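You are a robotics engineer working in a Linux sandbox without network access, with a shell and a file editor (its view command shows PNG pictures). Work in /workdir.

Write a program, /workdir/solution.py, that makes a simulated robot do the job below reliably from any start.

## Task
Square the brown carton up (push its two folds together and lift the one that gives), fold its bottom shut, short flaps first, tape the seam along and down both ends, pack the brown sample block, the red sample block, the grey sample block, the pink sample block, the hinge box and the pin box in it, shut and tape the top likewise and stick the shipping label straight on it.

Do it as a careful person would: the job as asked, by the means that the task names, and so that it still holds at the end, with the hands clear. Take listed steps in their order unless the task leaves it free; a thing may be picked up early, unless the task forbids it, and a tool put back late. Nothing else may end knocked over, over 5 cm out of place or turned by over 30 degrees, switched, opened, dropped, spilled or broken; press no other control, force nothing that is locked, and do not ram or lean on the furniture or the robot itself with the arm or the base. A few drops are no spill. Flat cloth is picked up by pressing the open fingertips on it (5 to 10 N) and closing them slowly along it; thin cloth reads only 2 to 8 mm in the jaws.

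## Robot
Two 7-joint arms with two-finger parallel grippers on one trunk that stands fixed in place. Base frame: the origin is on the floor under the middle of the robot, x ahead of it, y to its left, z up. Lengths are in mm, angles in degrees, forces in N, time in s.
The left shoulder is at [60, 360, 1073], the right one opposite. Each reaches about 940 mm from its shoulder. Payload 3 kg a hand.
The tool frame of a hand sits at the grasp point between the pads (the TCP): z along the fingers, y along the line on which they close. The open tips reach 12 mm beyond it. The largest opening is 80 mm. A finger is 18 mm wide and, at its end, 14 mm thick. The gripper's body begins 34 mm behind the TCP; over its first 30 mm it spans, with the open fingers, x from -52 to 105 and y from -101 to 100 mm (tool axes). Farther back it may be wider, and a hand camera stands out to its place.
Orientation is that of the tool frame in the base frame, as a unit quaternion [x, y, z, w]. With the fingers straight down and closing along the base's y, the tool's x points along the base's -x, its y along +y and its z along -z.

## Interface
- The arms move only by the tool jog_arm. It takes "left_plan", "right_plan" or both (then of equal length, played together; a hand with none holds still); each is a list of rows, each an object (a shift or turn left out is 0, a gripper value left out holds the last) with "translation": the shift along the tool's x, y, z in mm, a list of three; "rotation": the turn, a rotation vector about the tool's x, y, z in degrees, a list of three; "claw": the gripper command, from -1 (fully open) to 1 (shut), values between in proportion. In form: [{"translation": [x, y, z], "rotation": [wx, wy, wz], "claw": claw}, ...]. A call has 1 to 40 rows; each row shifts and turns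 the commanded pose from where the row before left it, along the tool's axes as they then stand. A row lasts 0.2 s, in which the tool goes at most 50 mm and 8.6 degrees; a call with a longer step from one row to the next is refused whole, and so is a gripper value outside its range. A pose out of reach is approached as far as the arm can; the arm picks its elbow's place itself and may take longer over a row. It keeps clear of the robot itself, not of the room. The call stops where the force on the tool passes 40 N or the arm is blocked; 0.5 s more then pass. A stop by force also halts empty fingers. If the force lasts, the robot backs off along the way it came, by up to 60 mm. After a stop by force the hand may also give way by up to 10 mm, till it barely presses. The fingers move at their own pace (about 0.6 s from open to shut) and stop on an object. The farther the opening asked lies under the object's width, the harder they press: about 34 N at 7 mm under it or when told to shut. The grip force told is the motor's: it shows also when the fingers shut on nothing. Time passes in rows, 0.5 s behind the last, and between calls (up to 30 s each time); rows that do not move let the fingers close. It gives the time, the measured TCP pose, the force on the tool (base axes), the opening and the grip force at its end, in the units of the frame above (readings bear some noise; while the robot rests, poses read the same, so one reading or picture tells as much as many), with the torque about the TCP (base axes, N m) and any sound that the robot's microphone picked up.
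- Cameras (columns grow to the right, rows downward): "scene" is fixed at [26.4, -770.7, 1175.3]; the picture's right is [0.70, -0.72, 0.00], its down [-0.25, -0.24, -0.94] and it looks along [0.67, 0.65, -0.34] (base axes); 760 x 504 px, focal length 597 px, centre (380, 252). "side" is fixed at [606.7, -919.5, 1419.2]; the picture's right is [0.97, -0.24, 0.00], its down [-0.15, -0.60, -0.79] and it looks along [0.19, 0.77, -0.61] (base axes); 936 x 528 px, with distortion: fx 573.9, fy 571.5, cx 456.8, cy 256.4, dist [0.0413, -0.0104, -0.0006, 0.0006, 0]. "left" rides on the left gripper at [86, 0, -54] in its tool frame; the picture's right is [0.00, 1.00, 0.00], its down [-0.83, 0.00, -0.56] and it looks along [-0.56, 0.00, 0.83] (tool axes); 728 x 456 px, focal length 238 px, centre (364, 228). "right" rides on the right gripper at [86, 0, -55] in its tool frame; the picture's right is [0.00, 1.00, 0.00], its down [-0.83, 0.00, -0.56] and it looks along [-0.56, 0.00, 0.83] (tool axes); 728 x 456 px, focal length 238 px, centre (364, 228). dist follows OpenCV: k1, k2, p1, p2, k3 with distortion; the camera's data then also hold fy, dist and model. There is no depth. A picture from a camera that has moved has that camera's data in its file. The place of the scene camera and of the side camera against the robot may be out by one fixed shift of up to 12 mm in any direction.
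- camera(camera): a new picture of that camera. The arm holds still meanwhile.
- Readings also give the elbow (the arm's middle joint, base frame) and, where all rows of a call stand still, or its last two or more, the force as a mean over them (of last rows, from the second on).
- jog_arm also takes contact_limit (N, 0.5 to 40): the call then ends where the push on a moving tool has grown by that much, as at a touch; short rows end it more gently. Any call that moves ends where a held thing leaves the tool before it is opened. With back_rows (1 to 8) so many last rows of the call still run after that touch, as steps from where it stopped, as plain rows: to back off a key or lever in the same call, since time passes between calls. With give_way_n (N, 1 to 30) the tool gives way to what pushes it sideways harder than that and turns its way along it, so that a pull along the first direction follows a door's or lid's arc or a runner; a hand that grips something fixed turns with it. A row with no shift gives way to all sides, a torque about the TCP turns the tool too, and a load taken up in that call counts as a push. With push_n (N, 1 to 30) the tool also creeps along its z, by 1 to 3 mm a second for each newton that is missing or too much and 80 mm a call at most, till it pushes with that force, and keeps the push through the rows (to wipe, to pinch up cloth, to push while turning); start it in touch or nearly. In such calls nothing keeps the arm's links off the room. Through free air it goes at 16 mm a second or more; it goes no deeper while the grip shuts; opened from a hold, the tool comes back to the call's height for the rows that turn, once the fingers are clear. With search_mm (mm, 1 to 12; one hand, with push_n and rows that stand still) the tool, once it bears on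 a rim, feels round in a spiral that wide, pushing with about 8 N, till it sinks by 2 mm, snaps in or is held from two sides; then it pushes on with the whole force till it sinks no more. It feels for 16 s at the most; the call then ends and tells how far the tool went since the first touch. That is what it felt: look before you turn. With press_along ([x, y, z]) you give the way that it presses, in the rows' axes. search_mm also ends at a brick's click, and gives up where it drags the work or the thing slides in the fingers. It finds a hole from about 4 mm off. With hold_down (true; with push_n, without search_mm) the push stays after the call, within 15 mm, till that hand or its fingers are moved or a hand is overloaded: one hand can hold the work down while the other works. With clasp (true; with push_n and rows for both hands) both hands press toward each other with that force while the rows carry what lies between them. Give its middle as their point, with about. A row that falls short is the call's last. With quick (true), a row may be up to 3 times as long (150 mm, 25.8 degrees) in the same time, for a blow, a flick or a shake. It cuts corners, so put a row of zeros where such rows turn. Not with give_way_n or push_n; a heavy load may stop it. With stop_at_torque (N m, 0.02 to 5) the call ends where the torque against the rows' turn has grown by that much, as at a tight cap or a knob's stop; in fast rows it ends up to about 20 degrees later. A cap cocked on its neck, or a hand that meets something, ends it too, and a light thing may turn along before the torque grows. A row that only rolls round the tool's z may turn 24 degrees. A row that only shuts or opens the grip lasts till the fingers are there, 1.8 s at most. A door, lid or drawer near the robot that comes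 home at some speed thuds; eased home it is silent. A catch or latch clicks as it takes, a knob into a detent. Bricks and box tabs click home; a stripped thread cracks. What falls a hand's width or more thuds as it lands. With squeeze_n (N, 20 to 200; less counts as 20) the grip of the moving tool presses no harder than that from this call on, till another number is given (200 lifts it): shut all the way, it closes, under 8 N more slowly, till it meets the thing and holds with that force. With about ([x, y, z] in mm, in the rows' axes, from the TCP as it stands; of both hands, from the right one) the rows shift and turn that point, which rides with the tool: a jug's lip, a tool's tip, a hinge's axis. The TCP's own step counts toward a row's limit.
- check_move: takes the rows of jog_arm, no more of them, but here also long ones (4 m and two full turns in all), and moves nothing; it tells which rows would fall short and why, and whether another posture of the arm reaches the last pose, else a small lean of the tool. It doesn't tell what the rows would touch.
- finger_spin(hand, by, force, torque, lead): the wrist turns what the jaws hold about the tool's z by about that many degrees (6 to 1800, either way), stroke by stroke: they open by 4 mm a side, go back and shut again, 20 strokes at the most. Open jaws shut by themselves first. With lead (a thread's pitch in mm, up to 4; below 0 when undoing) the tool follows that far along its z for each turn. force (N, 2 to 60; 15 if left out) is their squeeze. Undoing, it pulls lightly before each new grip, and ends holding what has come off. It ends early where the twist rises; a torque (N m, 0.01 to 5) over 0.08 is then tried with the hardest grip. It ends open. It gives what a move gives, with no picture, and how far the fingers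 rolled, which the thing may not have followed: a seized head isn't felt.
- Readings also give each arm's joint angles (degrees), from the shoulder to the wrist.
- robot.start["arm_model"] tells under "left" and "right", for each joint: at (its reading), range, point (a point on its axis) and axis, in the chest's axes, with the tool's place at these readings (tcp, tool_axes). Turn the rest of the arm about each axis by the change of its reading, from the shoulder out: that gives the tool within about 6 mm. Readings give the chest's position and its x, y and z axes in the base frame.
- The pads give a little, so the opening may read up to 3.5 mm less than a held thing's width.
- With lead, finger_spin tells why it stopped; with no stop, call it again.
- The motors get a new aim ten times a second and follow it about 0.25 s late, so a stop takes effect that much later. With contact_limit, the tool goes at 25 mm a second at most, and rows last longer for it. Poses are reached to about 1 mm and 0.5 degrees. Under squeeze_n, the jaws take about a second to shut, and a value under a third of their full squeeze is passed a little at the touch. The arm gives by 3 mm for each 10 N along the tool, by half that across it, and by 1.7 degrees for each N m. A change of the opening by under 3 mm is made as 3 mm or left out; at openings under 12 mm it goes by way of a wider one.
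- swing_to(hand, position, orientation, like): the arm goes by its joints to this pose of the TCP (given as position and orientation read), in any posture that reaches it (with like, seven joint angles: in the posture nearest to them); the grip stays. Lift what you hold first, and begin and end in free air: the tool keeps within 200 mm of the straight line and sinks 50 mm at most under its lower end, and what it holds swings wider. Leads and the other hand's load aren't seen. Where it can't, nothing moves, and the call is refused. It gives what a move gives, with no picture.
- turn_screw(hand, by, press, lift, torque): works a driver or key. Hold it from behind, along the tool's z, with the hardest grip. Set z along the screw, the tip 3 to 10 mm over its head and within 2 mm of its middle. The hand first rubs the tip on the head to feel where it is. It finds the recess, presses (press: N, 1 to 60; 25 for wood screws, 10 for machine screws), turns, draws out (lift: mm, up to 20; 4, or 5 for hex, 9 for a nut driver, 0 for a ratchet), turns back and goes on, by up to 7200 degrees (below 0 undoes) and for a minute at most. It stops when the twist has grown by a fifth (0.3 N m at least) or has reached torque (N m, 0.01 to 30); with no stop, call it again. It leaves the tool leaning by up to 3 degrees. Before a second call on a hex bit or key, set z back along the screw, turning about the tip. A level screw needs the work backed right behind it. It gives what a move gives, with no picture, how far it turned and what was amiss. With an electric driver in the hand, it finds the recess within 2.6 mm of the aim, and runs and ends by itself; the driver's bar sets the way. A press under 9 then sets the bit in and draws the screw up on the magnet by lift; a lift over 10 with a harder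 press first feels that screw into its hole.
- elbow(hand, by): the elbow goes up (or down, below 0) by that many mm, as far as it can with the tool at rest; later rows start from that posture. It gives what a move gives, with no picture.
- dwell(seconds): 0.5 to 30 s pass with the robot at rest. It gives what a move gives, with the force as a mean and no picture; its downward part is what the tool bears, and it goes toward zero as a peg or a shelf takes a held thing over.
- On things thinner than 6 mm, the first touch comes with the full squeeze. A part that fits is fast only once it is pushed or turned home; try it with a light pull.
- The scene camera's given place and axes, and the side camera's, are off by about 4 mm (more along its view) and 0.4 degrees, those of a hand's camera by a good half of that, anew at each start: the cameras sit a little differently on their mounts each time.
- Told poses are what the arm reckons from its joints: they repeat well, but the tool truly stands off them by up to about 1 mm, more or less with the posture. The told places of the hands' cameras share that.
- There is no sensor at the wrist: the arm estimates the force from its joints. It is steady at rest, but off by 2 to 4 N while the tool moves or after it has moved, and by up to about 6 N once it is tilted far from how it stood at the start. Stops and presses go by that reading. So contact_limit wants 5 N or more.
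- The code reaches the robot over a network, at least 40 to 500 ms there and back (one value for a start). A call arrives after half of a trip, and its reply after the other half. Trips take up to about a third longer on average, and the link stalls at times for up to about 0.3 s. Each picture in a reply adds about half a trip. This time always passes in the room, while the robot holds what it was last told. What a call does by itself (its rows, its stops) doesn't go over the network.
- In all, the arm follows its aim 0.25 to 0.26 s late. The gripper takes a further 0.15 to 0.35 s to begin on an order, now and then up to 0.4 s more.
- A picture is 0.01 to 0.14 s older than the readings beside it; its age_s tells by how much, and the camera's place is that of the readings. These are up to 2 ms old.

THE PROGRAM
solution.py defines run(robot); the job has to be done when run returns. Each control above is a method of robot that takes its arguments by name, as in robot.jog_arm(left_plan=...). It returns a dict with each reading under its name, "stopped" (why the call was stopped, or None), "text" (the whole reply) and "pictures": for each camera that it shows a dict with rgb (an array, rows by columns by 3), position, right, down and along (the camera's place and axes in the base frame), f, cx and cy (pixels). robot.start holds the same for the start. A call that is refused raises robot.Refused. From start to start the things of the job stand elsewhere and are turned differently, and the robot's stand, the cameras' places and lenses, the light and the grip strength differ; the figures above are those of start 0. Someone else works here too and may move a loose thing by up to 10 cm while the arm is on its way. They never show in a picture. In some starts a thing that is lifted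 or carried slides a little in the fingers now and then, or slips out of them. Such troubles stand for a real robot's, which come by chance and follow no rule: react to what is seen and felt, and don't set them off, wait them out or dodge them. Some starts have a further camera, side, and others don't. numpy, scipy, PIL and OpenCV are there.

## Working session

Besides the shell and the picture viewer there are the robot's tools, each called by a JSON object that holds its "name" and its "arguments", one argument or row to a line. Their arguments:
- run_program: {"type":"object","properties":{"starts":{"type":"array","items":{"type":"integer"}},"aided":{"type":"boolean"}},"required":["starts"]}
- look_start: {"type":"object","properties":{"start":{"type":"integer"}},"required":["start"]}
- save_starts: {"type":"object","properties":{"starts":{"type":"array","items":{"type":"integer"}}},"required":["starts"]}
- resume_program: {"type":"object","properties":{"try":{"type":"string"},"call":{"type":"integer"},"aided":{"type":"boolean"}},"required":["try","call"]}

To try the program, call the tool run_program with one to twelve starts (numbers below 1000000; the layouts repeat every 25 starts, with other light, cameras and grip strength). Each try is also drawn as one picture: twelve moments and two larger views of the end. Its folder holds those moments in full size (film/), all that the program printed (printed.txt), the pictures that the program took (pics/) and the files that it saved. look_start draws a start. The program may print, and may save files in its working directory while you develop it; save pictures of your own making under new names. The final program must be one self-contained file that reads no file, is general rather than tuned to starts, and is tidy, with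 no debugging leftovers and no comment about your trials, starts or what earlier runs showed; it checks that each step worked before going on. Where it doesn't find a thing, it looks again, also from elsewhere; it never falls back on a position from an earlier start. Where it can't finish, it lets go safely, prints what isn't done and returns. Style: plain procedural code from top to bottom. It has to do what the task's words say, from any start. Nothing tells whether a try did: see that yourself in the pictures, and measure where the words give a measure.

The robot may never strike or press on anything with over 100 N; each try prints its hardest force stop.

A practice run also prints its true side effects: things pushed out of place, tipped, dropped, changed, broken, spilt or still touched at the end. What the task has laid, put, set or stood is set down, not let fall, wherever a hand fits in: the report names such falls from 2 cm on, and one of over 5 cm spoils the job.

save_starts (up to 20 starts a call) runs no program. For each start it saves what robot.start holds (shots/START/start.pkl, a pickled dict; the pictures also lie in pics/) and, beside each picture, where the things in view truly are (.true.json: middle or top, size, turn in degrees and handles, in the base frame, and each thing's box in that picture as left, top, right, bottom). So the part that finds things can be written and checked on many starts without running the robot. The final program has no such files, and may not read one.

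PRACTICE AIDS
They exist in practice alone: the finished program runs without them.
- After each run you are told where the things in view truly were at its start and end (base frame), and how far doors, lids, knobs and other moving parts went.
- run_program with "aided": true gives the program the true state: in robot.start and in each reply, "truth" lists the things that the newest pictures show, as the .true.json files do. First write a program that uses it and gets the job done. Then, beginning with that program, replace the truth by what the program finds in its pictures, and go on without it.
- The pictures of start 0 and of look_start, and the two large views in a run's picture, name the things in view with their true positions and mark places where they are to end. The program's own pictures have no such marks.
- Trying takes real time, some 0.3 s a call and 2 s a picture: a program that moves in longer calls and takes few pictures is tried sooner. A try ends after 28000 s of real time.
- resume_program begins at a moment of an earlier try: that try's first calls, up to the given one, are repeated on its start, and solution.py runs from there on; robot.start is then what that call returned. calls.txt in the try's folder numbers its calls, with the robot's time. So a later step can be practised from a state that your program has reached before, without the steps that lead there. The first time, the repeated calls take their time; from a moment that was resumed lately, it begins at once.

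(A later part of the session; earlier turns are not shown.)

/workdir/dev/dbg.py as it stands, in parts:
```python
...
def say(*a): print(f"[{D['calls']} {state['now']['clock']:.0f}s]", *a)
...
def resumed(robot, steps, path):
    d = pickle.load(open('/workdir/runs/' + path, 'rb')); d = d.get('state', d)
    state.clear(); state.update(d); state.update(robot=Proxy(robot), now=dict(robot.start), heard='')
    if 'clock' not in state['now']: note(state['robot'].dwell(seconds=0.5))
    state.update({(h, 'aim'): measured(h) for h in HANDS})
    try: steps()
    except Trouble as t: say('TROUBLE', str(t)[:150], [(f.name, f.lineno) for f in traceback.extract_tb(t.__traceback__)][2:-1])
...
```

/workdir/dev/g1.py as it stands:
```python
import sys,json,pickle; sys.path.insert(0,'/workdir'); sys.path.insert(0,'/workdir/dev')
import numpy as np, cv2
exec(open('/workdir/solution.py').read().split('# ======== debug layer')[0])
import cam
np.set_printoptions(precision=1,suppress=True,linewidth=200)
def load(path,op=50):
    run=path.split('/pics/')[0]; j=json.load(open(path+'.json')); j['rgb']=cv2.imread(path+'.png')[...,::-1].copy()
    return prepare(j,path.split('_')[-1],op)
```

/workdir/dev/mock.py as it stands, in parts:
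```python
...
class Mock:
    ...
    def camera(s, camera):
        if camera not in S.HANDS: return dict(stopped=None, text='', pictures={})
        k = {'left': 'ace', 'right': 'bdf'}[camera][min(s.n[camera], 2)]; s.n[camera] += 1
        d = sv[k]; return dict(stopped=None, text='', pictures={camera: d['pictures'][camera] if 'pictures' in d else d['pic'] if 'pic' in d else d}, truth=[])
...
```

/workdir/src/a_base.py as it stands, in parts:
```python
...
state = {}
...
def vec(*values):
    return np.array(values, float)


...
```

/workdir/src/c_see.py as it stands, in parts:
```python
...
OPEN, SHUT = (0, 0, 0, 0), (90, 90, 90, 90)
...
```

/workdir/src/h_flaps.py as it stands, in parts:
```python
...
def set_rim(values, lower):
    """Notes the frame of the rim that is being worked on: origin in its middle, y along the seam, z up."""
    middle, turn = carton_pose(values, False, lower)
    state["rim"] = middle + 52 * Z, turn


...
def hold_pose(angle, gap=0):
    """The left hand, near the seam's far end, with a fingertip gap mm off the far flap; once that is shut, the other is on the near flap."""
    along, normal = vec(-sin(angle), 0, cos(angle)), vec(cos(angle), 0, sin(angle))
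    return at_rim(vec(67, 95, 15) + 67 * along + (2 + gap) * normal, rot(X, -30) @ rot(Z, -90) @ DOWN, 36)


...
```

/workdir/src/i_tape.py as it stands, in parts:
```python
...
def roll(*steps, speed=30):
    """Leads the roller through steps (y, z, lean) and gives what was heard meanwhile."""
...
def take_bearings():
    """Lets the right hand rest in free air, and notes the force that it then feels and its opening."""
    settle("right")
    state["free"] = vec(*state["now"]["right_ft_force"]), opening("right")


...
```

```bash
cd /workdir && ls dev runs | head -150 | column -c 200; cat dev/mk.sh; cat dev/dbg.py; cat dev/r2.py; cat dev/x1.py; cat dev/t.sh; cat dev/w1.py; cat dev/w2.py
```

```text
#!/bin/bash
cd /workdir; cat src/[a-y]_*.py $(for f in "$@"; do echo dev/$f; done) > solution.py; python3 -m py_compile solution.py && python3 -m pyflakes solution.py 2>/dev/null | head; echo built $(wc -l < solution.py)

# ======== debug layer
import pickle, time, traceback
np.set_printoptions(precision=1, suppress=True, linewidth=200)
D = {'calls': 0, 'truth': {}, 'fit': 0}
class Proxy:
    def __init__(s, r): s.r = r; s.start = r.start; s.Refused = r.Refused
    def __getattr__(s, n):
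        def f(**kw):
            r = getattr(s.r, n)(**kw); D['calls'] += 1
            if r.get('truth'):
                for t in r['truth']: D['truth'][t['name']] = dict(t, at=r.get('clock', state['now']['clock']))
            if 'left_position' in r:
                ex = [l for l in r['text'].split('\n') if l.strip() and not l.startswith(('clock', 'left_', 'right_', 'chest', 'stopped', 'truth', 'taken', 'left joints', 'right joints', 'stops so far'))]
                who = [fr.name for fr in traceback.extract_stack() if fr.name not in ('move', 'move_both', 'f', 'travel', 'grip', 'look', 'rise', '<listcomp>', 'w')][-1]
                with open('trace.txt', 'a') as fo:
                    fo.write(f"{D['calls']} {r['clock']} {who} " + ' | '.join(f"{[round(a) for a in r[h + '_position']]} F{r[h + '_ft_force']} T{r[h + '_ft_torque']} o{r[h + '_opening']} q{[round(a) for a in r[h + '_joint angles']]}" for h in HANDS if n == 'jog_arm' and h + '_plan' in kw or n != 'jog_arm' and h in kw.values()) + f" {(r.get('stopped') or '')[:90]} {' / '.join(ex)[:150] if n != 'camera' else 'CAM'}\n")
                if any('leant' in l for l in ex): print('  !', who, [l for l in ex if 'leant' in l])
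            return r
        return f
def tr(name): return D['truth'].get(name, {})
def flaps():
    return ' '.join(f"{''.join(w[0] for w in n.split()[2:])}{t['now']:.0f}" for n, t in sorted(D['truth'].items()) if 'now' in t and t['at'] > state['now']['clock'] - 4)
def say(*a): print(f"[{D['calls']} {state['now']['clock']:.0f}s]", *a)
def dump(name, obj):
    D['fit'] += 1; pickle.dump(obj, open(f"{name}{D['calls']:03d}.pkl", 'wb'))
def slim(p): return {k: v for k, v in p.items() if k not in ('red', 'blue', 'light')}
def keep(): return {k: v for k, v in state.items() if k not in ('robot', 'now', 'views')}
_see_carton = see_carton
def see_carton(pics, guess, upper, lower, lying=False):
    v, q = _see_carton(pics, guess, upper, lower, lying)
    dump('carton', dict(pics=[slim(p) for p in pics], guess=guess, upper=upper, lower=lower, lying=lying, v=v, q=q, truth=dict(D['truth']), state=keep()))
    c = tr('brown carton'); e = ''
    if c and c['at'] > state['now']['clock'] - 4:
        m, R = carton_pose(v, lying, lower); sd = R @ vec(85 * sin(v[3]) + 1.75, -85 * cos(v[3]), 0)
        e = f"err{min((m + k * sd - c['centre'] for k in (1, -1)), key=np.linalg.norm)} yaw{c['yaw']}"
    if not D.get('quiet'): say('carton', v, f'q{q:.2f}', e, flaps())
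    return v, q
def checkpoint(name):
    say('==', name); pickle.dump(keep(), open(f'state_{name}.pkl', 'wb'))
def begin(robot, saved=None):
    state.clear(); state.update(pickle.load(open(saved, 'rb')) if saved else {})
    state.update(robot=Proxy(robot), now=dict(robot.start), heard='')
    if not saved: state.update({(h, 'aim'): measured(h) for h in HANDS})
def probe(tag):
    pic = look('right'); dump('gun_' + tag, dict(pic=slim(pic), pose=measured('right'), aim=aim('right'), truth=tr('red tape gun'), state=keep()))
    g = tr('red tape gun'); p, R = measured('right'); n = state['now']
    say(tag, 'gun', R.T @ (np.array(g['centre']) - p) if g and g['at'] > n['clock'] - 1 else None, 'off', p - aim('right')[0], 'F', n['right_ft_force'], n['left_ft_force'], 'o', n['right_opening'], 'heard', state['heard'].split()); state['heard'] = ''
def guarded(robot, steps, saved=None):
    begin(robot, saved)
    try: steps()
    except Trouble as t: say('TROUBLE', str(t)[:150], [(f.name, f.lineno) for f in traceback.extract_tb(t.__traceback__)][2:-1])
def peek(tag, cam='scene'):
    state['robot'].camera(camera=cam); n = state['now']; c = tr('brown carton'); g = tr('red tape gun'); p, R = measured('right')
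    say(tag, 'box', box_in_rim(), flaps(), 'gun', R.T @ (np.array(g['centre']) - p) if g and g['at'] > n['clock'] - 1 else None, 'offR', p - aim('right')[0], 'FR', n['right_ft_force'], 'FL', n['left_ft_force'], 'o', n['right_opening'], state['heard'].split()); state['heard'] = ''
def resumed(robot, steps, path):
    d = pickle.load(open('/workdir/runs/' + path, 'rb')); d = d.get('state', d)
    state.clear(); state.update(d); state.update(robot=Proxy(robot), now=dict(robot.start), heard='')
    if 'clock' not in state['now']: note(state['robot'].dwell(seconds=0.5))
    state.update({(h, 'aim'): measured(h) for h in HANDS})
    try: steps()
    except Trouble as t: say('TROUBLE', str(t)[:150], [(f.name, f.lineno) for f in traceback.extract_tb(t.__traceback__)][2:-1])
def true_box():
    c = tr('brown carton'); R = rot(Z, c['yaw'] + 90); m = np.array(c['centre'])
    return min((m + k * 86.75 * R[:, 0] for k in (1, -1)), key=lambda q: np.linalg.norm((q - state['rim'][0])[:2])), wrap(c['yaw'] + 90, 180)
def box_in_rim():
    m, yaw = true_box(); o, R = state['rim']
    return vec(*(R.T @ (m - o))[:2], wrap(yaw - np.degrees(np.arctan2(R[1, 0], R[0, 0])), 180))

_run, _persist, _handle, _press_on, _gaps = run, persist, handle_width, press_on, tape_is_whole
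def persist(step, *args):
    _persist(step, *args); name = step.__name__ + ('2' if args and args[-1] == SHUT else '')
    pickle.dump(keep(), open(f'state_{name}.pkl', 'wb')); D.setdefault('done', []).append(f"{name}@{D['calls']}")
def handle_width():
    v = _handle(); D.setdefault('handle', []).append(v); return v
def press_on(*a):
    d = _press_on(*a); D.setdefault('depth', []).append(d); return d
def tape_is_whole():
    g = _gaps(); say('whole', g, D.pop('depth', ''), round(state['gun length'], 1)); return g
_draw_back = draw_back
def draw_back():
    _draw_back()
_floc = find_label_on_carton
def find_label_on_carton():
    r = _floc(); t = tr('shipping label'); D['label'] = vec(*r); return r
def run(robot):
    D['quiet'] = True
    try: _run(Proxy(robot))
    finally: say(' '.join(D.get('done', [])[-2:]), 'label', D.get('label'), 'thuds', [l.split()[0] + l.split()[2] for l in open('trace.txt') if 'thud' in l])

def run(robot):
    def steps():
        state['shape'] = None
        for h in HANDS: state[h, 'aim'] = fold_poses(45, 3)[h][:2]; state[h, 'load'] = None
        n = state['now']; say({k: n[k] for k in n if 'ft_force' in k or 'position' in k or 'joint' in k})
        for angles in ((*np.linspace(45, 114, 9), 105, 95), (85,), (75,), (65,), (55,), (45,)):
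            try: move_both([fold_poses(angle, 2.5) for angle in angles], speed=50)
            except Trouble as t: say(t)
            for c in ('side', 'left', 'right'): state['robot'].camera(camera=c)
            say(angles[-1], flaps(), tr('brown carton').get('centre'), [(measured(h)[0] - aim(h)[0], n[h + '_ft_force']) for h in HANDS], n['left_joint angles'], n['right_joint angles'])
    guarded(robot, steps)
#!/bin/bash
# t.sh run from to
awk -v a=$2 -v b=$3 '$1>=a && $1<=b' /workdir/runs/$1/trace.txt | grep -v " settle " | sed -e 's/ T\[[^]]*\]//g; s/ q\[[^]]*\]//g; s/; the commanded pose is now.*heard/ heard/; s/; the commanded pose is now.*//; s/stopped in row//; s/the force on the tool changed by as much as was asked/TOUCH/; s/the held thing left the tool/LEFT/' | cut -c1-${4:-150}
import re,glob,numpy as np,sys
np.set_printoptions(precision=1,suppress=True)
inw=np.array([-np.sin(np.radians(49)),np.cos(np.radians(49)),0])
for run in sorted(glob.glob('/workdir/runs/08[169]_start*')+glob.glob('/workdir/runs/09*_start*')):
    if len(sys.argv)>1 and not re.search(sys.argv[1],run): continue
    try: L=open(run+'/trace.txt').read().split('\n')
    except: continue
    out=[]
    for i,l in enumerate(L):
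        if ' roll ' in l and i+1<len(L) and 'settle' in L[i+1] and 'feel_gun_length' in L[i-1]:
            def P(l): return [np.array(eval(x)) for x in re.findall(r'\[[^\]]*\]',l)[:3]]+[float(re.search(r' o([\d.]+)',l).group(1))]
            p0,f0,t0,o0=P(l); s=''
            for m in L[i+2:]:
                if ' roll ' not in m: break
                p,f,t,o=P(m)
                if p[2]-p0[2]>85: break
                s+=f" [{(p-p0)@inw:.0f} F{-(f-f0)@inw:.1f} T{np.linalg.norm(t-t0):.2f} o{o-o0:+.1f}{' RIP' if 'rip' in m else ''}]"
            out.append(f"   {l.split()[0]} o{o0}"+s)
    print(run[-12:]); print('\n'.join(out))
exec(open('/workdir/dev/g1.py').read())
import glob
state['gun length']=172
for lower in (OPEN,SHUT):
  for dx in ((0,0,0),(12,-12,4),(12,-12,-4),(-12,12,4)):
    set_rim(vec(*(TAPING_PLACE+dx),90),lower)
    for lean in (-38,-50,-55):
        s=''
        for y,z in ((-155,0),(-147,-62),(-133,-2)):
            pose=gun_pose(y,z,lean); F=postures('right',pose); F=F[(F[:,4]>0)&(F[:,1]>0)]
            if not len(F): s+=' none'; continue
            near=F[np.abs(F[:,2]-30).argmin()]; best=F[joint_room(F).min(1).argmax()]
            s+=f" | {near.round().astype(int)} r{joint_room(near).min():.0f} best{joint_room(best).min():.0f}"
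        pts=hand_points(*gun_pose(-147,-62,lean),22); k=(pts[:,0]-0.45*(pts[:,2]-740)).argmax()
        print(lower[0],dx,lean,s,pts[k].round())
names=set()
for f in sorted(glob.glob('shots/*/pics/000_scene.true.json'))[:3]:
    j=json.load(open(f)); j=j if isinstance(j,list) else j.get('things',j); print([t['name'] for t in j])bash: column: command not found
```

```bash
cd /workdir && python3 dev/w1.py '089|086' | cut -c1-330; cat runs/089_start206/printed.txt; cat runs/089_start222/printed.txt
```

```text
086_start101
   186 o22.1 [12 F6.0 T0.89 o+0.0 RIP] [11 F6.2 T0.76 o+0.0 RIP] [12 F5.1 T0.73 o+0.0 RIP]
   443 o22.1 [12 F4.8 T0.84 o+0.2 RIP] [12 F5.2 T0.81 o+0.2 RIP] [12 F3.6 T0.90 o+0.2 RIP]
086_start108
   179 o22.0 [10 F6.0 T1.11 o+0.3 RIP] [11 F7.4 T1.08 o+0.3 RIP] [11 F7.1 T1.05 o+0.3 RIP]
   450 o22.0 [12 F7.4 T0.83 o+0.3 RIP] [12 F7.6 T0.95 o+0.3 RIP] [12 F6.6 T0.73 o+0.3 RIP]
086_start110
   115 o22.0 [12 F6.8 T0.70 o+0.2 RIP] [11 F7.5 T0.75 o+0.2 RIP] [11 F6.3 T0.73 o+0.2 RIP]
   419 o22.0 [12 F4.4 T1.11 o+0.4 RIP] [11 F4.2 T0.87 o+0.4 RIP] [11 F5.9 T0.80 o+0.4 RIP]
086_start112
   196 o21.8 [14 F4.4 T0.63 o+0.4 RIP] [13 F3.6 T0.83 o+0.4 RIP] [14 F3.0 T0.43 o+0.4 RIP]
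   437 o21.8 [16 F4.7 T0.72 o+0.4 RIP] [16 F5.0 T0.87 o+0.4 RIP] [15 F4.4 T0.67 o+0.4 RIP]
086_start113
   115 o22.1 [11 F4.7 T0.59 o+0.3 RIP] [12 F5.3 T0.63 o+0.3 RIP] [12 F3.8 T0.62 o+0.3 RIP]
   386 o22.1 [14 F6.4 T0.74 o+0.3 RIP] [14 F5.3 T0.60 o+0.3 RIP] [14 F6.1 T0.59 o+0.3 RIP]
086_start117
   115 o21.8 [12 F5.7 T0.93 o+0.4 RIP] [11 F5.9 T0.66 o+0.4 RIP] [12 F5.5 T0.77 o+0.4 RIP]
   407 o21.8 [12 F6.0 T0.60 o+0.4 RIP] [12 F5.5 T0.79 o+0.4 RIP] [11 F5.0 T0.78 o+0.4 RIP]
086_start120
   115 o22.1 [13 F3.5 T0.42 o+0.1 RIP] [13 F2.4 T0.42 o+0.3 RIP] [13 F4.7 T0.41 o+0.3 RIP]
   407 o22.1 [12 F4.0 T0.53 o+0.5 RIP] [13 F4.2 T0.61 o+0.5 RIP] [12 F5.2 T0.55 o+0.5 RIP]
086_start121
   115 o22.0 [12 F6.4 T0.87 o+0.1 RIP] [12 F5.2 T0.98 o+0.1 RIP] [13 F6.0 T0.90 o+0.1 RIP]
   487 o22.0 [11 F6.1 T0.85 o+0.1 RIP] [10 F6.4 T0.82 o+0.1 RIP] [11 F5.9 T0.73 o+0.2 RIP]
086_start123
   144 o22.1 [11 F7.7 T0.80 o+0.0 RIP] [11 F7.3 T0.75 o+0.2 RIP] [11 F8.0 T0.70 o+0.2 RIP]
   438 o22.1 [12 F6.7 T0.84 o+0.2 RIP] [12 F5.7 T0.87 o+0.2 RIP] [11 F6.4 T0.75 o+0.2 RIP]
/086_start19
   149 o22.0 [13 F4.8 T0.69 o+0.0 RIP] [13 F6.5 T0.60 o+0.4 RIP] [12 F5.1 T0.55 o+0.4 RIP]
   400 o22.0 [14 F6.7 T0.70 o+0.4 RIP] [14 F6.1 T0.60 o+0.4 RIP] [13 F6.8 T0.59 o+0.4 RIP]
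/086_start23
   156 o21.8 [13 F4.9 T0.61 o+0.4 RIP] [13 F4.3 T0.70 o+0.4 RIP] [13 F5.2 T0.64 o+0.4 RIP]
   434 o21.8 [12 F6.6 T0.70 o+0.4 RIP] [12 F4.9 T0.51 o+0.4 RIP] [12 F4.8 T0.71 o+0.4 RIP]
s/086_start3
   158 o22.1 [11 F6.3 T1.04 o+0.0 RIP] [12 F6.5 T1.04 o+0.0 RIP] [12 F6.4 T1.00 o+0.0 RIP]
   420 o22.1 [11 F7.7 T1.02 o+0.0 RIP] [11 F6.3 T0.84 o+0.0 RIP] [11 F5.5 T0.89 o+0.0 RIP]
089_start204
   178 o22.0 [13 F4.9 T1.00 o+0.2 RIP] [13 F4.4 T0.83 o+0.2 RIP] [13 F6.0 T0.82 o+0.2 RIP]
   419 o22.0 [13 F5.7 T0.99 o+0.2 RIP] [12 F4.9 T1.01 o+0.2 RIP] [12 F6.3 T0.97 o+0.2 RIP]
089_start206
   115 o22.0 [13 F2.4 T0.48 o+0.8] [13 F3.1 T0.38 o+0.8] [13 F2.9 T0.42 o+0.8]
   203 o22.0 [11 F3.8 T0.48 o+0.5 RIP] [11 F4.7 T0.52 o+0.5] [11 F3.4 T0.42 o+0.8 RIP]
   488 o22.0 [13 F3.2 T0.51 o+0.8 RIP] [13 F4.5 T0.52 o+0.8] [13 F3.3 T0.47 o+0.8]
   568 o22.0 [13 F2.2 T0.50 o+0.8 RIP] [13 F3.6 T0.55 o+0.8] [12 F3.4 T0.37 o+0.8]
   648 o22.0 [14 F3.1 T0.33 o+0.8 RIP] [14 F2.7 T0.39 o+0.8] [15 F1.7 T0.50 o+0.8 RIP]
   737 o22.0 [14 F4.5 T0.49 o+0.5 RIP] [14 F4.7 T0.42 o+0.5] [14 F3.1 T0.35 o+0.5]
089_start212
   198 o22.0 [12 F5.1 T0.85 o+0.0 RIP] [12 F6.1 T0.74 o+0.0 RIP] [12 F6.1 T0.69 o+0.2 RIP]
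   440 o22.0 [11 F6.4 T0.89 o+0.2 RIP] [12 F9.7 T0.90 o+0.2 RIP] [12 F5.7 T0.88 o+0.2 RIP]
089_start213
   115 o22.0 [13 F3.2 T0.63 o+0.3 RIP] [13 F4.4 T0.66 o+0.3 RIP] [13 F4.0 T0.50 o+0.3 RIP]
   391 o22.0 [14 F3.3 T0.69 o+0.5 RIP] [14 F4.2 T0.58 o+0.5] [14 F4.2 T0.67 o+0.5 RIP]
089_start215
   115 o22.1 [13 F4.7 T0.81 o+0.0 RIP] [13 F5.0 T0.61 o+0.0 RIP] [13 F3.9 T0.67 o+0.0 RIP]
   422 o22.1 [12 F6.3 T0.66 o+0.3 RIP] [12 F5.2 T0.72 o+0.3 RIP] [12 F5.5 T0.75 o+0.3 RIP]
089_start216
   115 o21.9 [12 F4.6 T0.91 o+0.3 RIP] [12 F6.1 T0.88 o+0.3 RIP] [12 F5.5 T0.82 o+0.3 RIP]
   425 o21.9 [11 F7.9 T0.85 o+0.3 RIP] [11 F6.3 T0.88 o+0.3 RIP] [11 F6.4 T0.71 o+0.3 RIP]
089_start222
   187 o22.1 [13 F2.8 T0.19 o+0.4] [15 F4.1 T0.54 o+0.9 RIP] [15 F4.6 T0.51 o+0.9] [16 F3.7 T0.40 o+0.9]
   273 o22.1 [12 F2.7 T0.31 o+0.7] [13 F2.7 T0.34 o+0.7] [13 F1.9 T0.44 o+0.7]
   350 o22.1 [14 F3.7 T0.49 o+0.7] [14 F3.6 T0.53 o+0.7] [14 F1.7 T0.36 o+0.7 RIP]
   445 o22.1 [13 F2.0 T0.54 o+0.4] [15 F3.8 T0.51 o+0.9 RIP] [15 F3.2 T0.47 o+0.9] [16 F3.4 T0.49 o+0.9]
089_start224
   132 o22.0 [12 F4.8 T0.76 o+0.3 RIP] [12 F4.9 T0.70 o+0.3 RIP] [13 F2.6 T0.83 o+0.3 RIP]
   400 o22.0 [12 F5.5 T0.83 o+0.3 RIP] [11 F5.5 T0.71 o+0.3 RIP] [11 F4.3 T0.56 o+0.3 RIP]
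[161 330s] whole False [0, 0, 0, 4, 0] 173.2
tape_seam: the tape has a gap
[248 509s] whole True [0, 0, 0, 2, 0] 168.2
[535 1053s] whole False [0, 0, 0, 6, 0] 171.9
tape_seam: the tape has a gap
[615 1219s] whole False [0, 0, 0, 6, 0] 171.2
tape_seam: the tape has a gap
[694 1385s] whole False [0, 0, 0, 4, 0] 170.5
tape_seam: the tape has a gap
[784 1570s] whole False [0, 0, 0, 6, 0] 171.0
tape_seam: the tape has a gap
Stopped, because it went wrong four times. Not done: tape the top, carry it to the labelling place, take the label, lay it on the carton, press it down, put the tape gun back.
[787 1574s] fold_short_flaps2@454 fold_long_flaps2@461 label None thuds []
open_carton: stopped in row 19 (right hand): the force on the tool passed its limit at 43 N (the readings are from after the stop); the commanded pose is now the measured one
tape_seam: the tape was not cut
[318 688s] whole False [2, 0, 0, 2, 0, 0, 0, 0, 2, 0] 169.9
tape_seam: the tape has a gap
[395 866s] whole False [0, 0, 0, 2, 0] 168.6
tape_seam: the tape has a gap
[491 1105s] whole False [2, 0, 0, 2, 0] 170.1
tape_seam: the tape has a gap
Stopped, because it went wrong four times. Not done: tape the bottom, lay the tape gun aside again, turn the carton over, pack it, carry it to the taping place, fold the top's short flaps, fold the top's long flaps, tape the top, carry it to the labelling place, take the label, lay it on the carton, press it down, put the tape gun back.
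[493 1108s] fold_short_flaps@153 fold_long_flaps@160 label None thuds []
```

```bash
cd /workdir && ls runs/089_start206 | tr '\n' ' '; echo; awk '$1>=100 && $1<=162' runs/089_start206/trace.txt | cut -c1-230; sed -n 110,118p runs/089_start206/calls.txt | cut -c1-150
```

```text
calls.txt carton050.pkl carton063.pkl carton074.pkl carton081.pkl carton088.pkl carton097.pkl carton158.pkl carton166.pkl carton176.pkl carton185.pkl carton245.pkl carton276.pkl carton436.pkl carton447.pkl carton454.pkl carton461.pkl carton470.pkl carton532.pkl carton541.pkl carton550.pkl carton612.pkl carton621.pkl carton630.pkl carton691.pkl carton700.pkl carton710.pkl carton719.pkl carton781.pkl film film.png pics printed.txt solution.py state_carry_by_flaps2.pkl state_clear_carton_area.pkl state_fold_long_flaps.pkl state_fold_long_flaps2.pkl state_fold_short_flaps.pkl state_fold_short_flaps2.pkl state_open_carton.pkl state_pack_items.pkl state_park_gun.pkl state_square_carton.pkl state_stand_carton.pkl state_survey.pkl state_tape_seam.pkl state_turn_carton_over.pkl trace.txt 
100 200.9 close_on_gun [689, -761, 851] F[0.6, -0.2, 0.1] T[0.01, 0.06, 0.03] o50.0 q[-35, 51, 3, 74, -3, 55, -31]  
101 202.0 close_on_gun [689, -760, 807] F[-0.5, 0.4, -1.5] T[-0.06, -0.14, -0.02] o50.0 q[-35, 55, 3, 74, -3, 52, -31]  
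102 203.9 close_on_gun [689, -760, 772] F[-0.7, 0.2, 0.9] T[-0.08, -0.01, 0.06] o50.0 q[-34, 59, 3, 72, -3, 50, -31]  
103 205.6 close_on_gun [689, -760, 772] F[-1.1, 1.1, -0.2] T[0.01, -0.13, 0.16] o22.0 q[-34, 59, 3, 72, -3, 49, -31]  
105 210.1 take_gun [689, -760, 916] F[-0.2, 0.4, -4.7] T[-0.2, 0.27, 0.0] o22.0 q[-34, 45, 3, 74, -3, 62, -31]  
107 218.8 carry_gun [873, -512, 1033] F[0.5, 0.4, -5.2] T[0.19, -0.28, 0.07] o22.0 q[-31, 52, 19, 61, 53, 62, 64]  
108 222.9 carry_gun [920, -431, 1127] F[1.1, 0.6, -4.3] T[0.17, -0.48, 0.02] o22.0 q[-30, 57, 30, 55, 74, 59, 101]  
110 225.6 feel_gun_length [767, -371, 1146] F[0.8, 0.8, -5.1] T[0.39, -0.26, 0.06] o22.0 q[-50, 24, 42, 105, 93, 59, 54]  
112 228.9 feel_gun_length [767, -371, 1114] F[0.9, 0.8, -0.6] T[0.4, -0.25, 0.07] o22.0 q[-49, 26, 41, 106, 93, 59, 51] stopped in row 13 (right hand): the force on the tool changed by as much as was asked; the 
113 230.0 feel_gun_length [614, -198, 943] F[-3.1, -2.8, 18.2] T[0.28, -0.21, 0.13] o36.0 q[37, 39, 8, 92, -16, 19, 14]  
114 231.4 feel_gun_length [767, -371, 1134] F[-0.2, 0.3, -4.9] T[0.26, -0.37, -0.06] o22.0 q[-50, 25, 41, 106, 93, 60, 53]  
115 236.1 roll [911, -425, 987] F[0.7, 1.1, -3.5] T[0.12, -0.4, 0.03] o22.0 q[-31, 65, 30, 58, 76, 59, 96]  
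116 237.2 settle   
117 239.2 roll [901, -417, 1009] F[2.7, -0.3, -5.9] T[-0.04, -0.82, -0.13] o22.8 q[-33, 60, 32, 64, 78, 58, 95]  
118 240.5 roll [901, -417, 1027] F[3.4, -0.5, -4.5] T[-0.05, -0.74, -0.01] o22.8 q[-33, 59, 32, 65, 78, 58, 96]  
119 242.1 roll [901, -417, 1048] F[2.6, -1.2, -4.5] T[-0.16, -0.7, -0.08] o22.8 q[-33, 57, 32, 65, 78, 58, 98]  
120 247.7 roll [813, -350, 1121] F[0.6, 1.6, -3.4] T[0.03, -0.21, 0.05] o22.0 q[-43, 33, 41, 96, 90, 55, 54]  
121 248.7 settle   
122 250.1 roll [806, -344, 1115] F[1.0, 0.1, 4.5] T[0.24, -0.01, 0.12] o22.0 q[-43, 32, 41, 98, 92, 54, 52]  heard: rip
123 251.7 roll [790, -332, 1115] F[1.3, 0.9, 2.3] T[0.34, -0.15, -0.01] o22.0 q[-45, 30, 42, 102, 95, 54, 50]  heard: rip
124 253.3 roll [775, -320, 1115] F[1.2, 0.4, 2.5] T[0.34, -0.17, 0.03] o22.0 q[-46, 27, 43, 106, 97, 55, 48]  heard: rip
125 254.8 roll [758, -308, 1115] F[0.9, 0.4, 3.3] T[0.3, -0.15, 0.01] o22.0 q[-47, 24, 44, 110, 100, 55, 47]  heard: rip
126 256.4 roll [743, -296, 1115] F[0.9, 0.6, 3.5] T[0.35, -0.18, 0.0] o22.0 q[-48, 21, 45, 114, 102, 56, 45]  heard: rip
127 258.0 roll [727, -284, 1115] F[1.5, 0.5, 3.7] T[0.33, -0.2, 0.03] o22.0 q[-48, 18, 46, 117, 105, 57, 44]  heard: rip
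128 262.8 steady_carton [704, -144, 976] F[-2.6, -2.7, -0.9] T[0.05, -0.35, 0.22] o0.0 q[2, 68, 57, 57, -11, 59, -100]  
129 264.1 steady_carton [685, -168, 954] F[-0.9, -4.0, -2.5] T[0.15, -0.25, 0.12] o0.0 q[4, 68, 56, 60, -11, 55, -99]  
130 265.2 settle   
131 266.4 steady_carton [685, -168, 944] F[-2.8, -1.8, 11.1] T[0.21, 0.02, 0.13] o0.0 q[4, 69, 56, 60, -11, 54, -99]  
132 267.9 roll [711, -272, 1115] F[2.0, 0.3, 5.9] T[0.16, -0.07, 0.05] o22.0 q[-49, 14, 47, 121, 108, 58, 43]  heard: rip
133 269.5 roll [695, -259, 1115] F[1.4, -1.2, 5.2] T[0.22, -0.02, 0.16] o22.0 q[-49, 11, 48, 124, 110, 59, 42]  heard: rip
134 271.1 roll [680, -247, 1115] F[2.0, -0.2, 7.6] T[0.29, -0.14, 0.1] o22.0 q[-49, 8, 49, 127, 113, 60, 42]  heard: rip
135 272.7 roll [664, -236, 1115] F[2.0, -0.6, 7.3] T[0.31, -0.16, 0.03] o22.0 q[-49, 4, 49, 130, 116, 62, 41]  heard: rip
136 274.2 roll [648, -223, 1114] F[1.2, 1.6, 8.5] T[0.29, -0.16, -0.15] o22.0 q[-49, 0, 50, 134, 119, 63, 41]  heard: rip
137 276.2 roll [622, -203, 1111] F[-0.2, 2.5, -0.8] T[0.24, -0.11, -0.1] o22.0 q[-47, -5, 50, 138, 123, 65, 41]  heard: rip
138 284.4 roll [477, -92, 1035] F[0.2, 1.5, -4.0] T[0.27, -0.11, -0.04] o22.0 q[-42, -30, 70, 161, 156, 75, -18]  
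139 285.4 settle   
140 286.6 roll [480, -98, 1034] F[-0.7, 2.2, -2.9] T[0.27, -0.01, -0.08] o22.0 q[-43, -30, 70, 161, 154, 76, -18]  
141 287.6 roll [481, -98, 1034] F[-2.7, 4.5, -3.0] T[0.48, 0.17, -0.14] o22.0 q[-43, -29, 70, 161, 153, 76, -18]  
142 288.6 roll [483, -99, 1034] F[-4.1, 4.9, -3.2] T[0.52, 0.14, -0.18] o22.2 q[-44, -29, 70, 161, 153, 76, -18]  heard: rip
143 289.7 roll [484, -100, 1022] F[-2.3, 4.0, -4.3] T[0.66, 0.04, 0.04] o22.5 q[-47, -27, 73, 161, 153, 77, -21]  
144 291.3 roll [484, -100, 1001] F[-1.9, 3.2, -2.8] T[0.44, 0.05, 0.02] o22.5 q[-54, -22, 79, 160, 152, 78, -26]  heard: rip
145 294.9 roll [517, -125, 1026] F[-1.3, 2.9, -2.7] T[0.45, -0.01, -0.05] o22.5 q[-55, -18, 72, 156, 144, 76, -8]  heard: snap
146 296.2 draw_back [703, -145, 977] F[-0.6, -3.1, -0.5] T[0.14, -0.22, 0.19] o0.0 q[3, 67, 56, 58, -10, 59, -99]  
147 299.4 draw_back [641, 103, 1118] F[-0.7, -3.5, -2.4] T[0.12, -0.09, 0.14] o0.0 q[-49, 42, 79, 100, 1, 64, -108]  
148 301.0 lift_gun_off [485, -101, 1028] F[1.3, 1.3, -4.3] T[0.43, -0.14, 0.0] o22.5 q[-44, -26, 69, 160, 152, 75, -5]  
149 306.6 lift_gun_off [761, -309, 1194] F[0.0, 3.0, -3.7] T[0.09, -0.34, -0.11] o22.0 q[-51, 18, 49, 107, 97, 54, 54]  
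150 315.1 carry_gun [727, -677, 929] F[-1.1, 0.2, -5.1] T[-0.07, 0.08, 0.07] o22.0 q[-40, 43, 15, 80, 10, 58, -15]  
151 317.3 carry_gun [693, -760, 896] F[-1.4, 1.2, -3.8] T[-0.27, 0.21, 0.0] o22.0 q[-39, 47, 9, 74, -8, 59, -28]  
152 319.1 carry_gun [693, -760, 820] F[-1.1, -0.2, -1.1] T[-0.33, -0.19, -0.07] o22.0 q[-38, 54, 8, 74, -8, 52, -28]  
153 322.1 put_gun [693, -761, 776] F[0.0, 0.9, -0.9] T[-0.38, -0.12, 0.08] o22.0 q[-38, 59, 8, 72, -9, 49, -28]  
154 323.2 let_gun_go [693, -760, 774] F[-0.3, 0.1, 0.8] T[-0.12, -0.05, 0.1] o50.0 q[-38, 59, 7, 71, -9, 50, -28]  
155 324.6 let_gun_go [693, -760, 894] F[-0.8, -0.4, -0.4] T[-0.02, -0.05, 0.02] o50.0 q[-38, 47, 8, 74, -7, 59, -29]  
156 327.5 find_carton [628, -21, 1143] F[-0.2, -0.6, 0.7] T[-0.06, -0.12, 0.03] o0.0 q[-15, 23, 55, 93, -9, 59, -35] | [627, -491, 1144] F[-0.2, 0.8, -0.8] T[-0.08, -0.1, 0.06] o50.0 q[-48, 4, 31, 104, 16, 73, -96]  
159 330.2 tape_is_whole [763, -433, 1052] F[0.0, -0.2, -1.0] T[0.01, 0.09, -0.07] o50.0 q[-31, 46, 33, 59, 2, 92, -114]  
162 331.6 back_off [763, -433, 1083] F[-0.4, 1.4, -0.7] T[-0.11, 0.04, -0.03] o50.0 q[-30, 47, 33, 54, 2, 96, -113]  
110 225.6 s jog_arm
111 225.7 s camera
112 228.9 s jog_arm
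113 230.0 s jog_arm
114 231.4 s jog_arm
115 236.1 s jog_arm
116 237.2 s dwell
117 239.2 s jog_arm
118 240.5 s jog_arm
```

```bash
cd /workdir && python3 dev/w2.py 2>&1 | cut -c1-260 | head -30
```

```text
0 (0, 0, 0) -38  | [-42  58  42 -69  72 129 142] r22 best22 | [-41  62  40 -70  74 128 136] r28 best28 | [-44  54  43 -76  76 130 138] r26 best26 [ 938. -547.  949.]
0 (0, 0, 0) -50  | [-39  64  39 -60  70 126 156] r8 best8 | [-35  67  33 -60  77 123 150] r14 best14 | [-43  62  44 -69  70 130 152] r12 best12 [ 947. -555.  900.]
0 (0, 0, 0) -55  | [-38  68  40 -56  67 126 162] r2 best2 | [-34  70  31 -56  76 122 156] r8 best8 | [-35  60  30 -65  81 123 156] r8 best8 [ 949. -556.  879.]
0 (12, -12, 4) -38  | [-35  65  39 -54  66 123 150] r14 best14 | [-35  69  36 -56  69 122 144] r20 best20 | [-33  57  29 -64  79 120 144] r20 best20 [ 969. -540.  949.]
0 (12, -12, 4) -50  none | [-28  80  32 -36  68 117 162] r2 best2 | [-35  68  39 -53  66 122 160] r4 best4 [ 979. -548.  900.]
0 (12, -12, 4) -55  none none none [ 980. -549.  879.]
0 (12, -12, -4) -38  | [-43  56  40 -70  77 130 140] r24 best24 | [-42  61  39 -71  78 130 134] r30 best30 | [-44  53  40 -77  81 130 136] r28 best28 [ 931. -576.  949.]
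0 (12, -12, -4) -50  | [-40  63  38 -62  73 128 154] r10 best10 | [-36  66  31 -62  81 125 148] r16 best16 | [-44  60  43 -70  74 131 150] r14 best14 [ 939. -584.  900.]
0 (12, -12, -4) -55  | [-40  66  40 -59  70 129 160] r4 best4 | [-35  69  31 -58  79 124 154] r10 best10 | [-45  64  46 -67  69 132 156] r8 best8 [ 940. -586.  879.]
0 (-12, 12, 4) -38  | [-32  54  26 -67  83 119 142] r22 best22 | [-41  64  43 -69  70 127 138] r26 best26 | [-44  56  46 -75  71 129 140] r24 best24 [ 945. -516.  949.]
0 (-12, 12, 4) -50  | [-27  61  20 -58  85 116 156] r8 best8 | [-35  69  35 -58  72 122 152] r12 best12 | [-34  58  30 -67  80 121 152] r12 best12 [ 955. -524.  900.]
0 (-12, 12, 4) -55  | [-28  65  22 -53  82 117 162] r2 best2 | [-33  72  33 -54  72 121 158] r6 best6 | [-36  62  35 -64  74 123 158] r6 best6 [ 956. -525.  879.]
90 (0, 0, 0) -38  | [-39  65  38 -66  74 127 136] r28 best28 | [-40  72  40 -65  72 127 132] r27 best32 | [-42  62  41 -74  76 128 132] r32 best32 [ 938. -547.  864.]
90 (0, 0, 0) -50  | [-38  74  41 -55  67 126 152] r12 best12 | [-34  79  35 -51  71 123 148] r16 best16 | [-36  67  33 -64  78 124 146] r18 best18 [ 947. -555.  816.]
90 (0, 0, 0) -55  | [-34  77  36 -49  69 123 158] r6 best6 | [-34  85  39 -44  65 123 156] r8 best8 | [-35  70  33 -60  77 123 152] r12 best12 [ 949. -556.  795.]
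90 (12, -12, 4) -38  | [-28  71  23 -49  79 116 144] r20 best20 | [-34  81  40 -47  63 122 142] r18 best22 | [-37  69  39 -61  68 124 140] r24 best24 [ 969. -540.  864.]
90 (12, -12, 4) -50  none none | [-31  77  33 -46  69 119 156] r8 best8 [ 979. -548.  816.]
90 (12, -12, 4) -55  none none none [ 980. -549.  795.]
90 (12, -12, -4) -38  | [-41  64  37 -68  78 128 134] r30 best30 | [-42  71  40 -66  75 129 130] r28 best34 | [-43  61  39 -74  80 130 130] r34 best34 [ 931. -576.  864.]
90 (12, -12, -4) -50  | [-40  73  41 -57  69 129 150] r14 best14 | [-37  78  37 -53  72 126 146] r18 best18 | [-37  66  31 -65  83 125 144] r20 best20 [ 939. -584.  816.]
90 (12, -12, -4) -55  | [-37  76  38 -52  70 126 156] r8 best8 | [-38  84  43 -47  64 127 154] r10 best10 | [-37  69  32 -62  80 125 150] r14 best14 [ 940. -586.  795.]
90 (-12, 12, 4) -38  | [-39  67  40 -65  70 125 138] r26 best26 | [-39  73  41 -63  68 125 134] r26 best30 | [-42  64  42 -73  72 127 134] r30 best30 [ 945. -516.  864.]
90 (-12, 12, 4) -50  | [-26  71  20 -52  84 115 152] r12 best12 | [-32  80  35 -48  69 120 150] r14 best14 | [-36  69  36 -63  73 123 148] r16 best16 [ 955. -524.  816.]
90 (-12, 12, 4) -55  | [-31  78  35 -46  68 120 160] r4 best4 | [-30  86  35 -40  67 119 158] r6 best6 | [-34  72  35 -58  72 122 154] r10 best10 [ 956. -525.  795.]
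['brown carton', 'sample block', 'brown carton inside', 'sample block', 'sample block', 'sample block', 'hinge box', 'pin box', 'shipping label', 'brown carton left bottom flap', 'brown carton front bottom flap', 'brown carton back bottom flap', 'brown carton 
['brown carton', 'sample block', 'brown carton inside', 'sample block', 'sample block', 'sample block', 'hinge box', 'pin box', 'shipping label', 'brown carton left bottom flap', 'brown carton front bottom flap', 'brown carton back bottom flap', 'brown carton 
['brown carton', 'sample block', 'brown carton inside', 'sample block', 'sample block', 'sample block', 'hinge box', 'pin box', 'shipping label', 'brown carton left bottom flap', 'brown carton front bottom flap', 'brown carton left wall', 'brown carton back bo
```

```bash
cd /workdir && cat > dev/x1.py <<'EOF'

def run(robot):
    def steps():
        d = pickle.load(open('/workdir/runs/089_start206/carton097.pkl', 'rb'))
        state['carton'] = d['v']; set_rim(d['v'], OPEN); state['gun length'] = 173.2
        state['left', 'aim'] = hold_pose(90, -13)[:2]
        def r(tag, *steps, **kw):
            h = roll(*steps, **kw); n = state['now']; f0, o0 = state['free']
            say(tag, steps[-1], 'F', (f0 - n['right_ft_force']) @ state['rim'][1], 'T', (vec(*n['right_ft_torque']) - T0) @ state['rim'][1] * 100, 'o', n['right_opening'], h.split())
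        roll((-150, 35, -25), (-155, 0, -38), (-147, -62, -38), speed=70)
        take_bearings(); T0 = vec(*state['now']['right_ft_torque'])
        for y in (-143, -141, -139, -137, -135, -133, -131):
            r('in', (y, -62, -38))
        r('out', (-143, -62, -38))
        for z in (-62, -52, -42, -32, -22):
            r('saw', (-143, z, -38), (-140, z, -38), (-131, z + 12, -38))
        r('out', (-147, -10, -38))
        for c in ('right', 'scene'): state['robot'].camera(camera=c)
    resumed(robot, steps, '089_start206/carton097.pkl')
EOF
bash dev/mk.sh dbg.py x1.py
```

```text
built 1900
```

{"name": "resume_program", "arguments": {
  "try": "089_start206",
  "call": 114,
  "aided": true
}}

```text
start 206: the program ran to its end; ended at 254 s after 18 calls; force stops 0; side effects: sp carton back bottom is still touched; sp carton front bottom is still touched; sp gun is still touched; picture: runs/090_start206/film.png
truly, at the start (base frame, mm): brown carton middle [709.0, -138.0, 742.0], turned -91.0 degrees; sample block middle [591.0, 50.0, 751.0], turned 172.0 degrees; brown carton inside top [665.0, -137.0, 828.0], turned -91.0 degrees; sample block middle [595.0, 133.0, 751.0], turned 22.0 degrees; sample block middle [685.0, 45.0, 751.0], turned -105.0 degrees; sample block middle [683.0, 146.0, 751.0], turned -80.0 degrees; hinge box middle [776.0, 91.0, 756.0], turned -72.0 degrees; pin box middle [764.0, 193.0, 756.0], turned 126.0 degrees; shipping label middle [869.0, 68.0, 815.0], turned -99.0 degrees; brown carton front bottom flap middle [615.0, -135.0, 742.0], turned to 0.0 degrees (shut 90.0, open 0.0); brown carton left bottom flap middle [620.0, -100.0, 749.0], turned to 0.0 degrees (shut 90.0, open 0.0); brown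 carton back bottom flap middle [611.0, -305.0, 752.0], turned to 0.0 degrees (shut 90.0, open 0.0); brown carton left wall middle [710.0, -103.0, 749.0], turned to 2.0 degrees (shut 90.0, open 0.0); brown carton right bottom flap middle [614.0, -341.0, 745.0], turned to -0.0 degrees (shut 90.0, open 0.0); brown carton back wall middle [705.0, -307.0, 752.0], turned to 178.0 degrees (shut 90.0, open 0.0); brown carton right wall middle [704.0, -343.0, 745.0], turned to 2.0 degrees (shut 90.0, open 0.0)
truly, at the end (base frame, mm): brown carton middle [634.0, -325.0, 876.0], turned -38.0 degrees; sample block middle [591.0, 50.0, 751.0], turned 172.0 degrees; brown carton inside top [687.0, -257.0, 921.0], turned -38.0 degrees; sample block middle [595.0, 133.0, 751.0], turned 22.0 degrees; sample block middle [685.0, 45.0, 751.0], turned -105.0 degrees; sample block middle [683.0, 146.0, 751.0], turned -80.0 degrees; hinge box middle [776.0, 91.0, 756.0], turned -72.0 degrees; pin box middle [764.0, 193.0, 756.0], turned 126.0 degrees; shipping label middle [869.0, 68.0, 815.0], turned -99.0 degrees; brown carton left bottom flap middle [627.0, -212.0, 923.0], turned to 90.2 degrees (shut 90.0, open 0.0); red tape gun middle [904.0, -415.0, 995.0], turned 143.0 degrees; brown carton left wall middle [593.0, -184.0, 876.0], turned to 87.7 degrees (shut 90.0, open 0.0); brown carton front bottom flap middle [661.0, -291.0, 927.0], turned to 90.3 degrees (shut 90.0, open 0.0); brown carton back bottom flap middle [719.0, -226.0, 927.0], turned to 90.3 degrees (shut 90.0, open 0.0); brown carton back wall middle [745.0, -192.0, 876.0], turned to 92.3 degrees (shut 90.0, open 0.0); brown carton left top flap middle [593.0, -184.0, 787.0], turned to -0.1 degrees (shut 90.0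, open 0.0)
truly, parts that move: brown carton front bottom flap turns from 90 (shut) to 0 (open) degrees: 0 at the start, 0 to 90.3 on the way, 90.3 at the end; brown carton left bottom flap turns from 90 (shut) to 0 (open) degrees: 0 at the start, -0.2 to 171.1 on the way, 90.2 at the end; brown carton back bottom flap turns from 90 (shut) to 0 (open) degrees: 0 at the start, -2.7 to 90.3 on the way, 90.3 at the end; brown carton left wall turns from 90 (shut) to 0 (open) degrees: 2 at the start, 2 to 95.4 on the way, 87.7 at the end; brown carton right bottom flap turns from 90 (shut) to 0 (open) degrees: -0 at the start, -0 to 172 on the way, 91.3 at the end; brown carton back wall turns from 90 (shut) to 0 (open) degrees: 178 at the start, 84.6 to 178 on the way, 92.3 at the end; brown carton right wall turns from 90 (shut) to 0 (open) degrees: 2 at the start, 2 to 95.4 on the way, 87.7 at the end; brown carton right top flap turns from 90 (shut) to 0 (open) degrees: -0 at the start, -0 to 0.3 on the way, 0.3 at the end
[3 238s] in (-143, -62, -38) F [-0.2  0.5  0.4] T [ 0.2 -8.6 -4. ] o 22.0 []
[4 239s] in (-141, -62, -38) F [0.5 0.  0.3] T [-1.6 -6.2 -6. ] o 22.0 []
[5 240s] in (-139, -62, -38) F [-0.4  2.7  1.4] T [-27.1 -15.5  -1. ] o 22.0 []
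[6 240s] in (-137, -62, -38) F [-0.5  4.4 -0.1] T [-41.6  -6.4 -11. ] o 22.0 []
[7 241s] in (-135, -62, -38) F [-0.4  4.6  0.6] T [-45.1 -11.6 -11. ] o 22.2 []
[8 242s] in (-133, -62, -38) F [-1.1  5.2  1.1] T [-48.7 -16.8  -2. ] o 22.5 []
[9 243s] in (-131, -62, -38) F [-1.3  5.   1.2] T [-52.5 -13.4   1. ] o 23.0 []
[10 244s] out (-143, -62, -38) F [ 0.1 -1.5  2.2] T [ -6.5 -16.2 -14. ] o 22.0 []
[11 245s] saw (-131, -50, -38) F [-0.3  3.9  2. ] T [-60.7 -20.9 -14. ] o 23.0 []
[12 247s] saw (-131, -40, -38) F [0.7 4.8 0.7] T [-60.2  -6.7   0. ] o 23.0 ['rip']
[13 249s] saw (-131, -30, -38) F [0.7 3.9 1.4] T [-56.3 -25.  -15. ] o 23.0 []
[14 251s] saw (-131, -20, -38) F [0.  5.8 1. ] T [-59.3 -21.1  -1. ] o 23.0 ['rip']
[15 253s] saw (-131, -10, -38) F [0.6 3.2 1.6] T [-53.3 -14.  -15. ] o 23.2 []
[16 254s] out (-147, -10, -38) F [0.5 0.1 0.2] T [-7.4 -1.8  3. ] o 22.0 []
```

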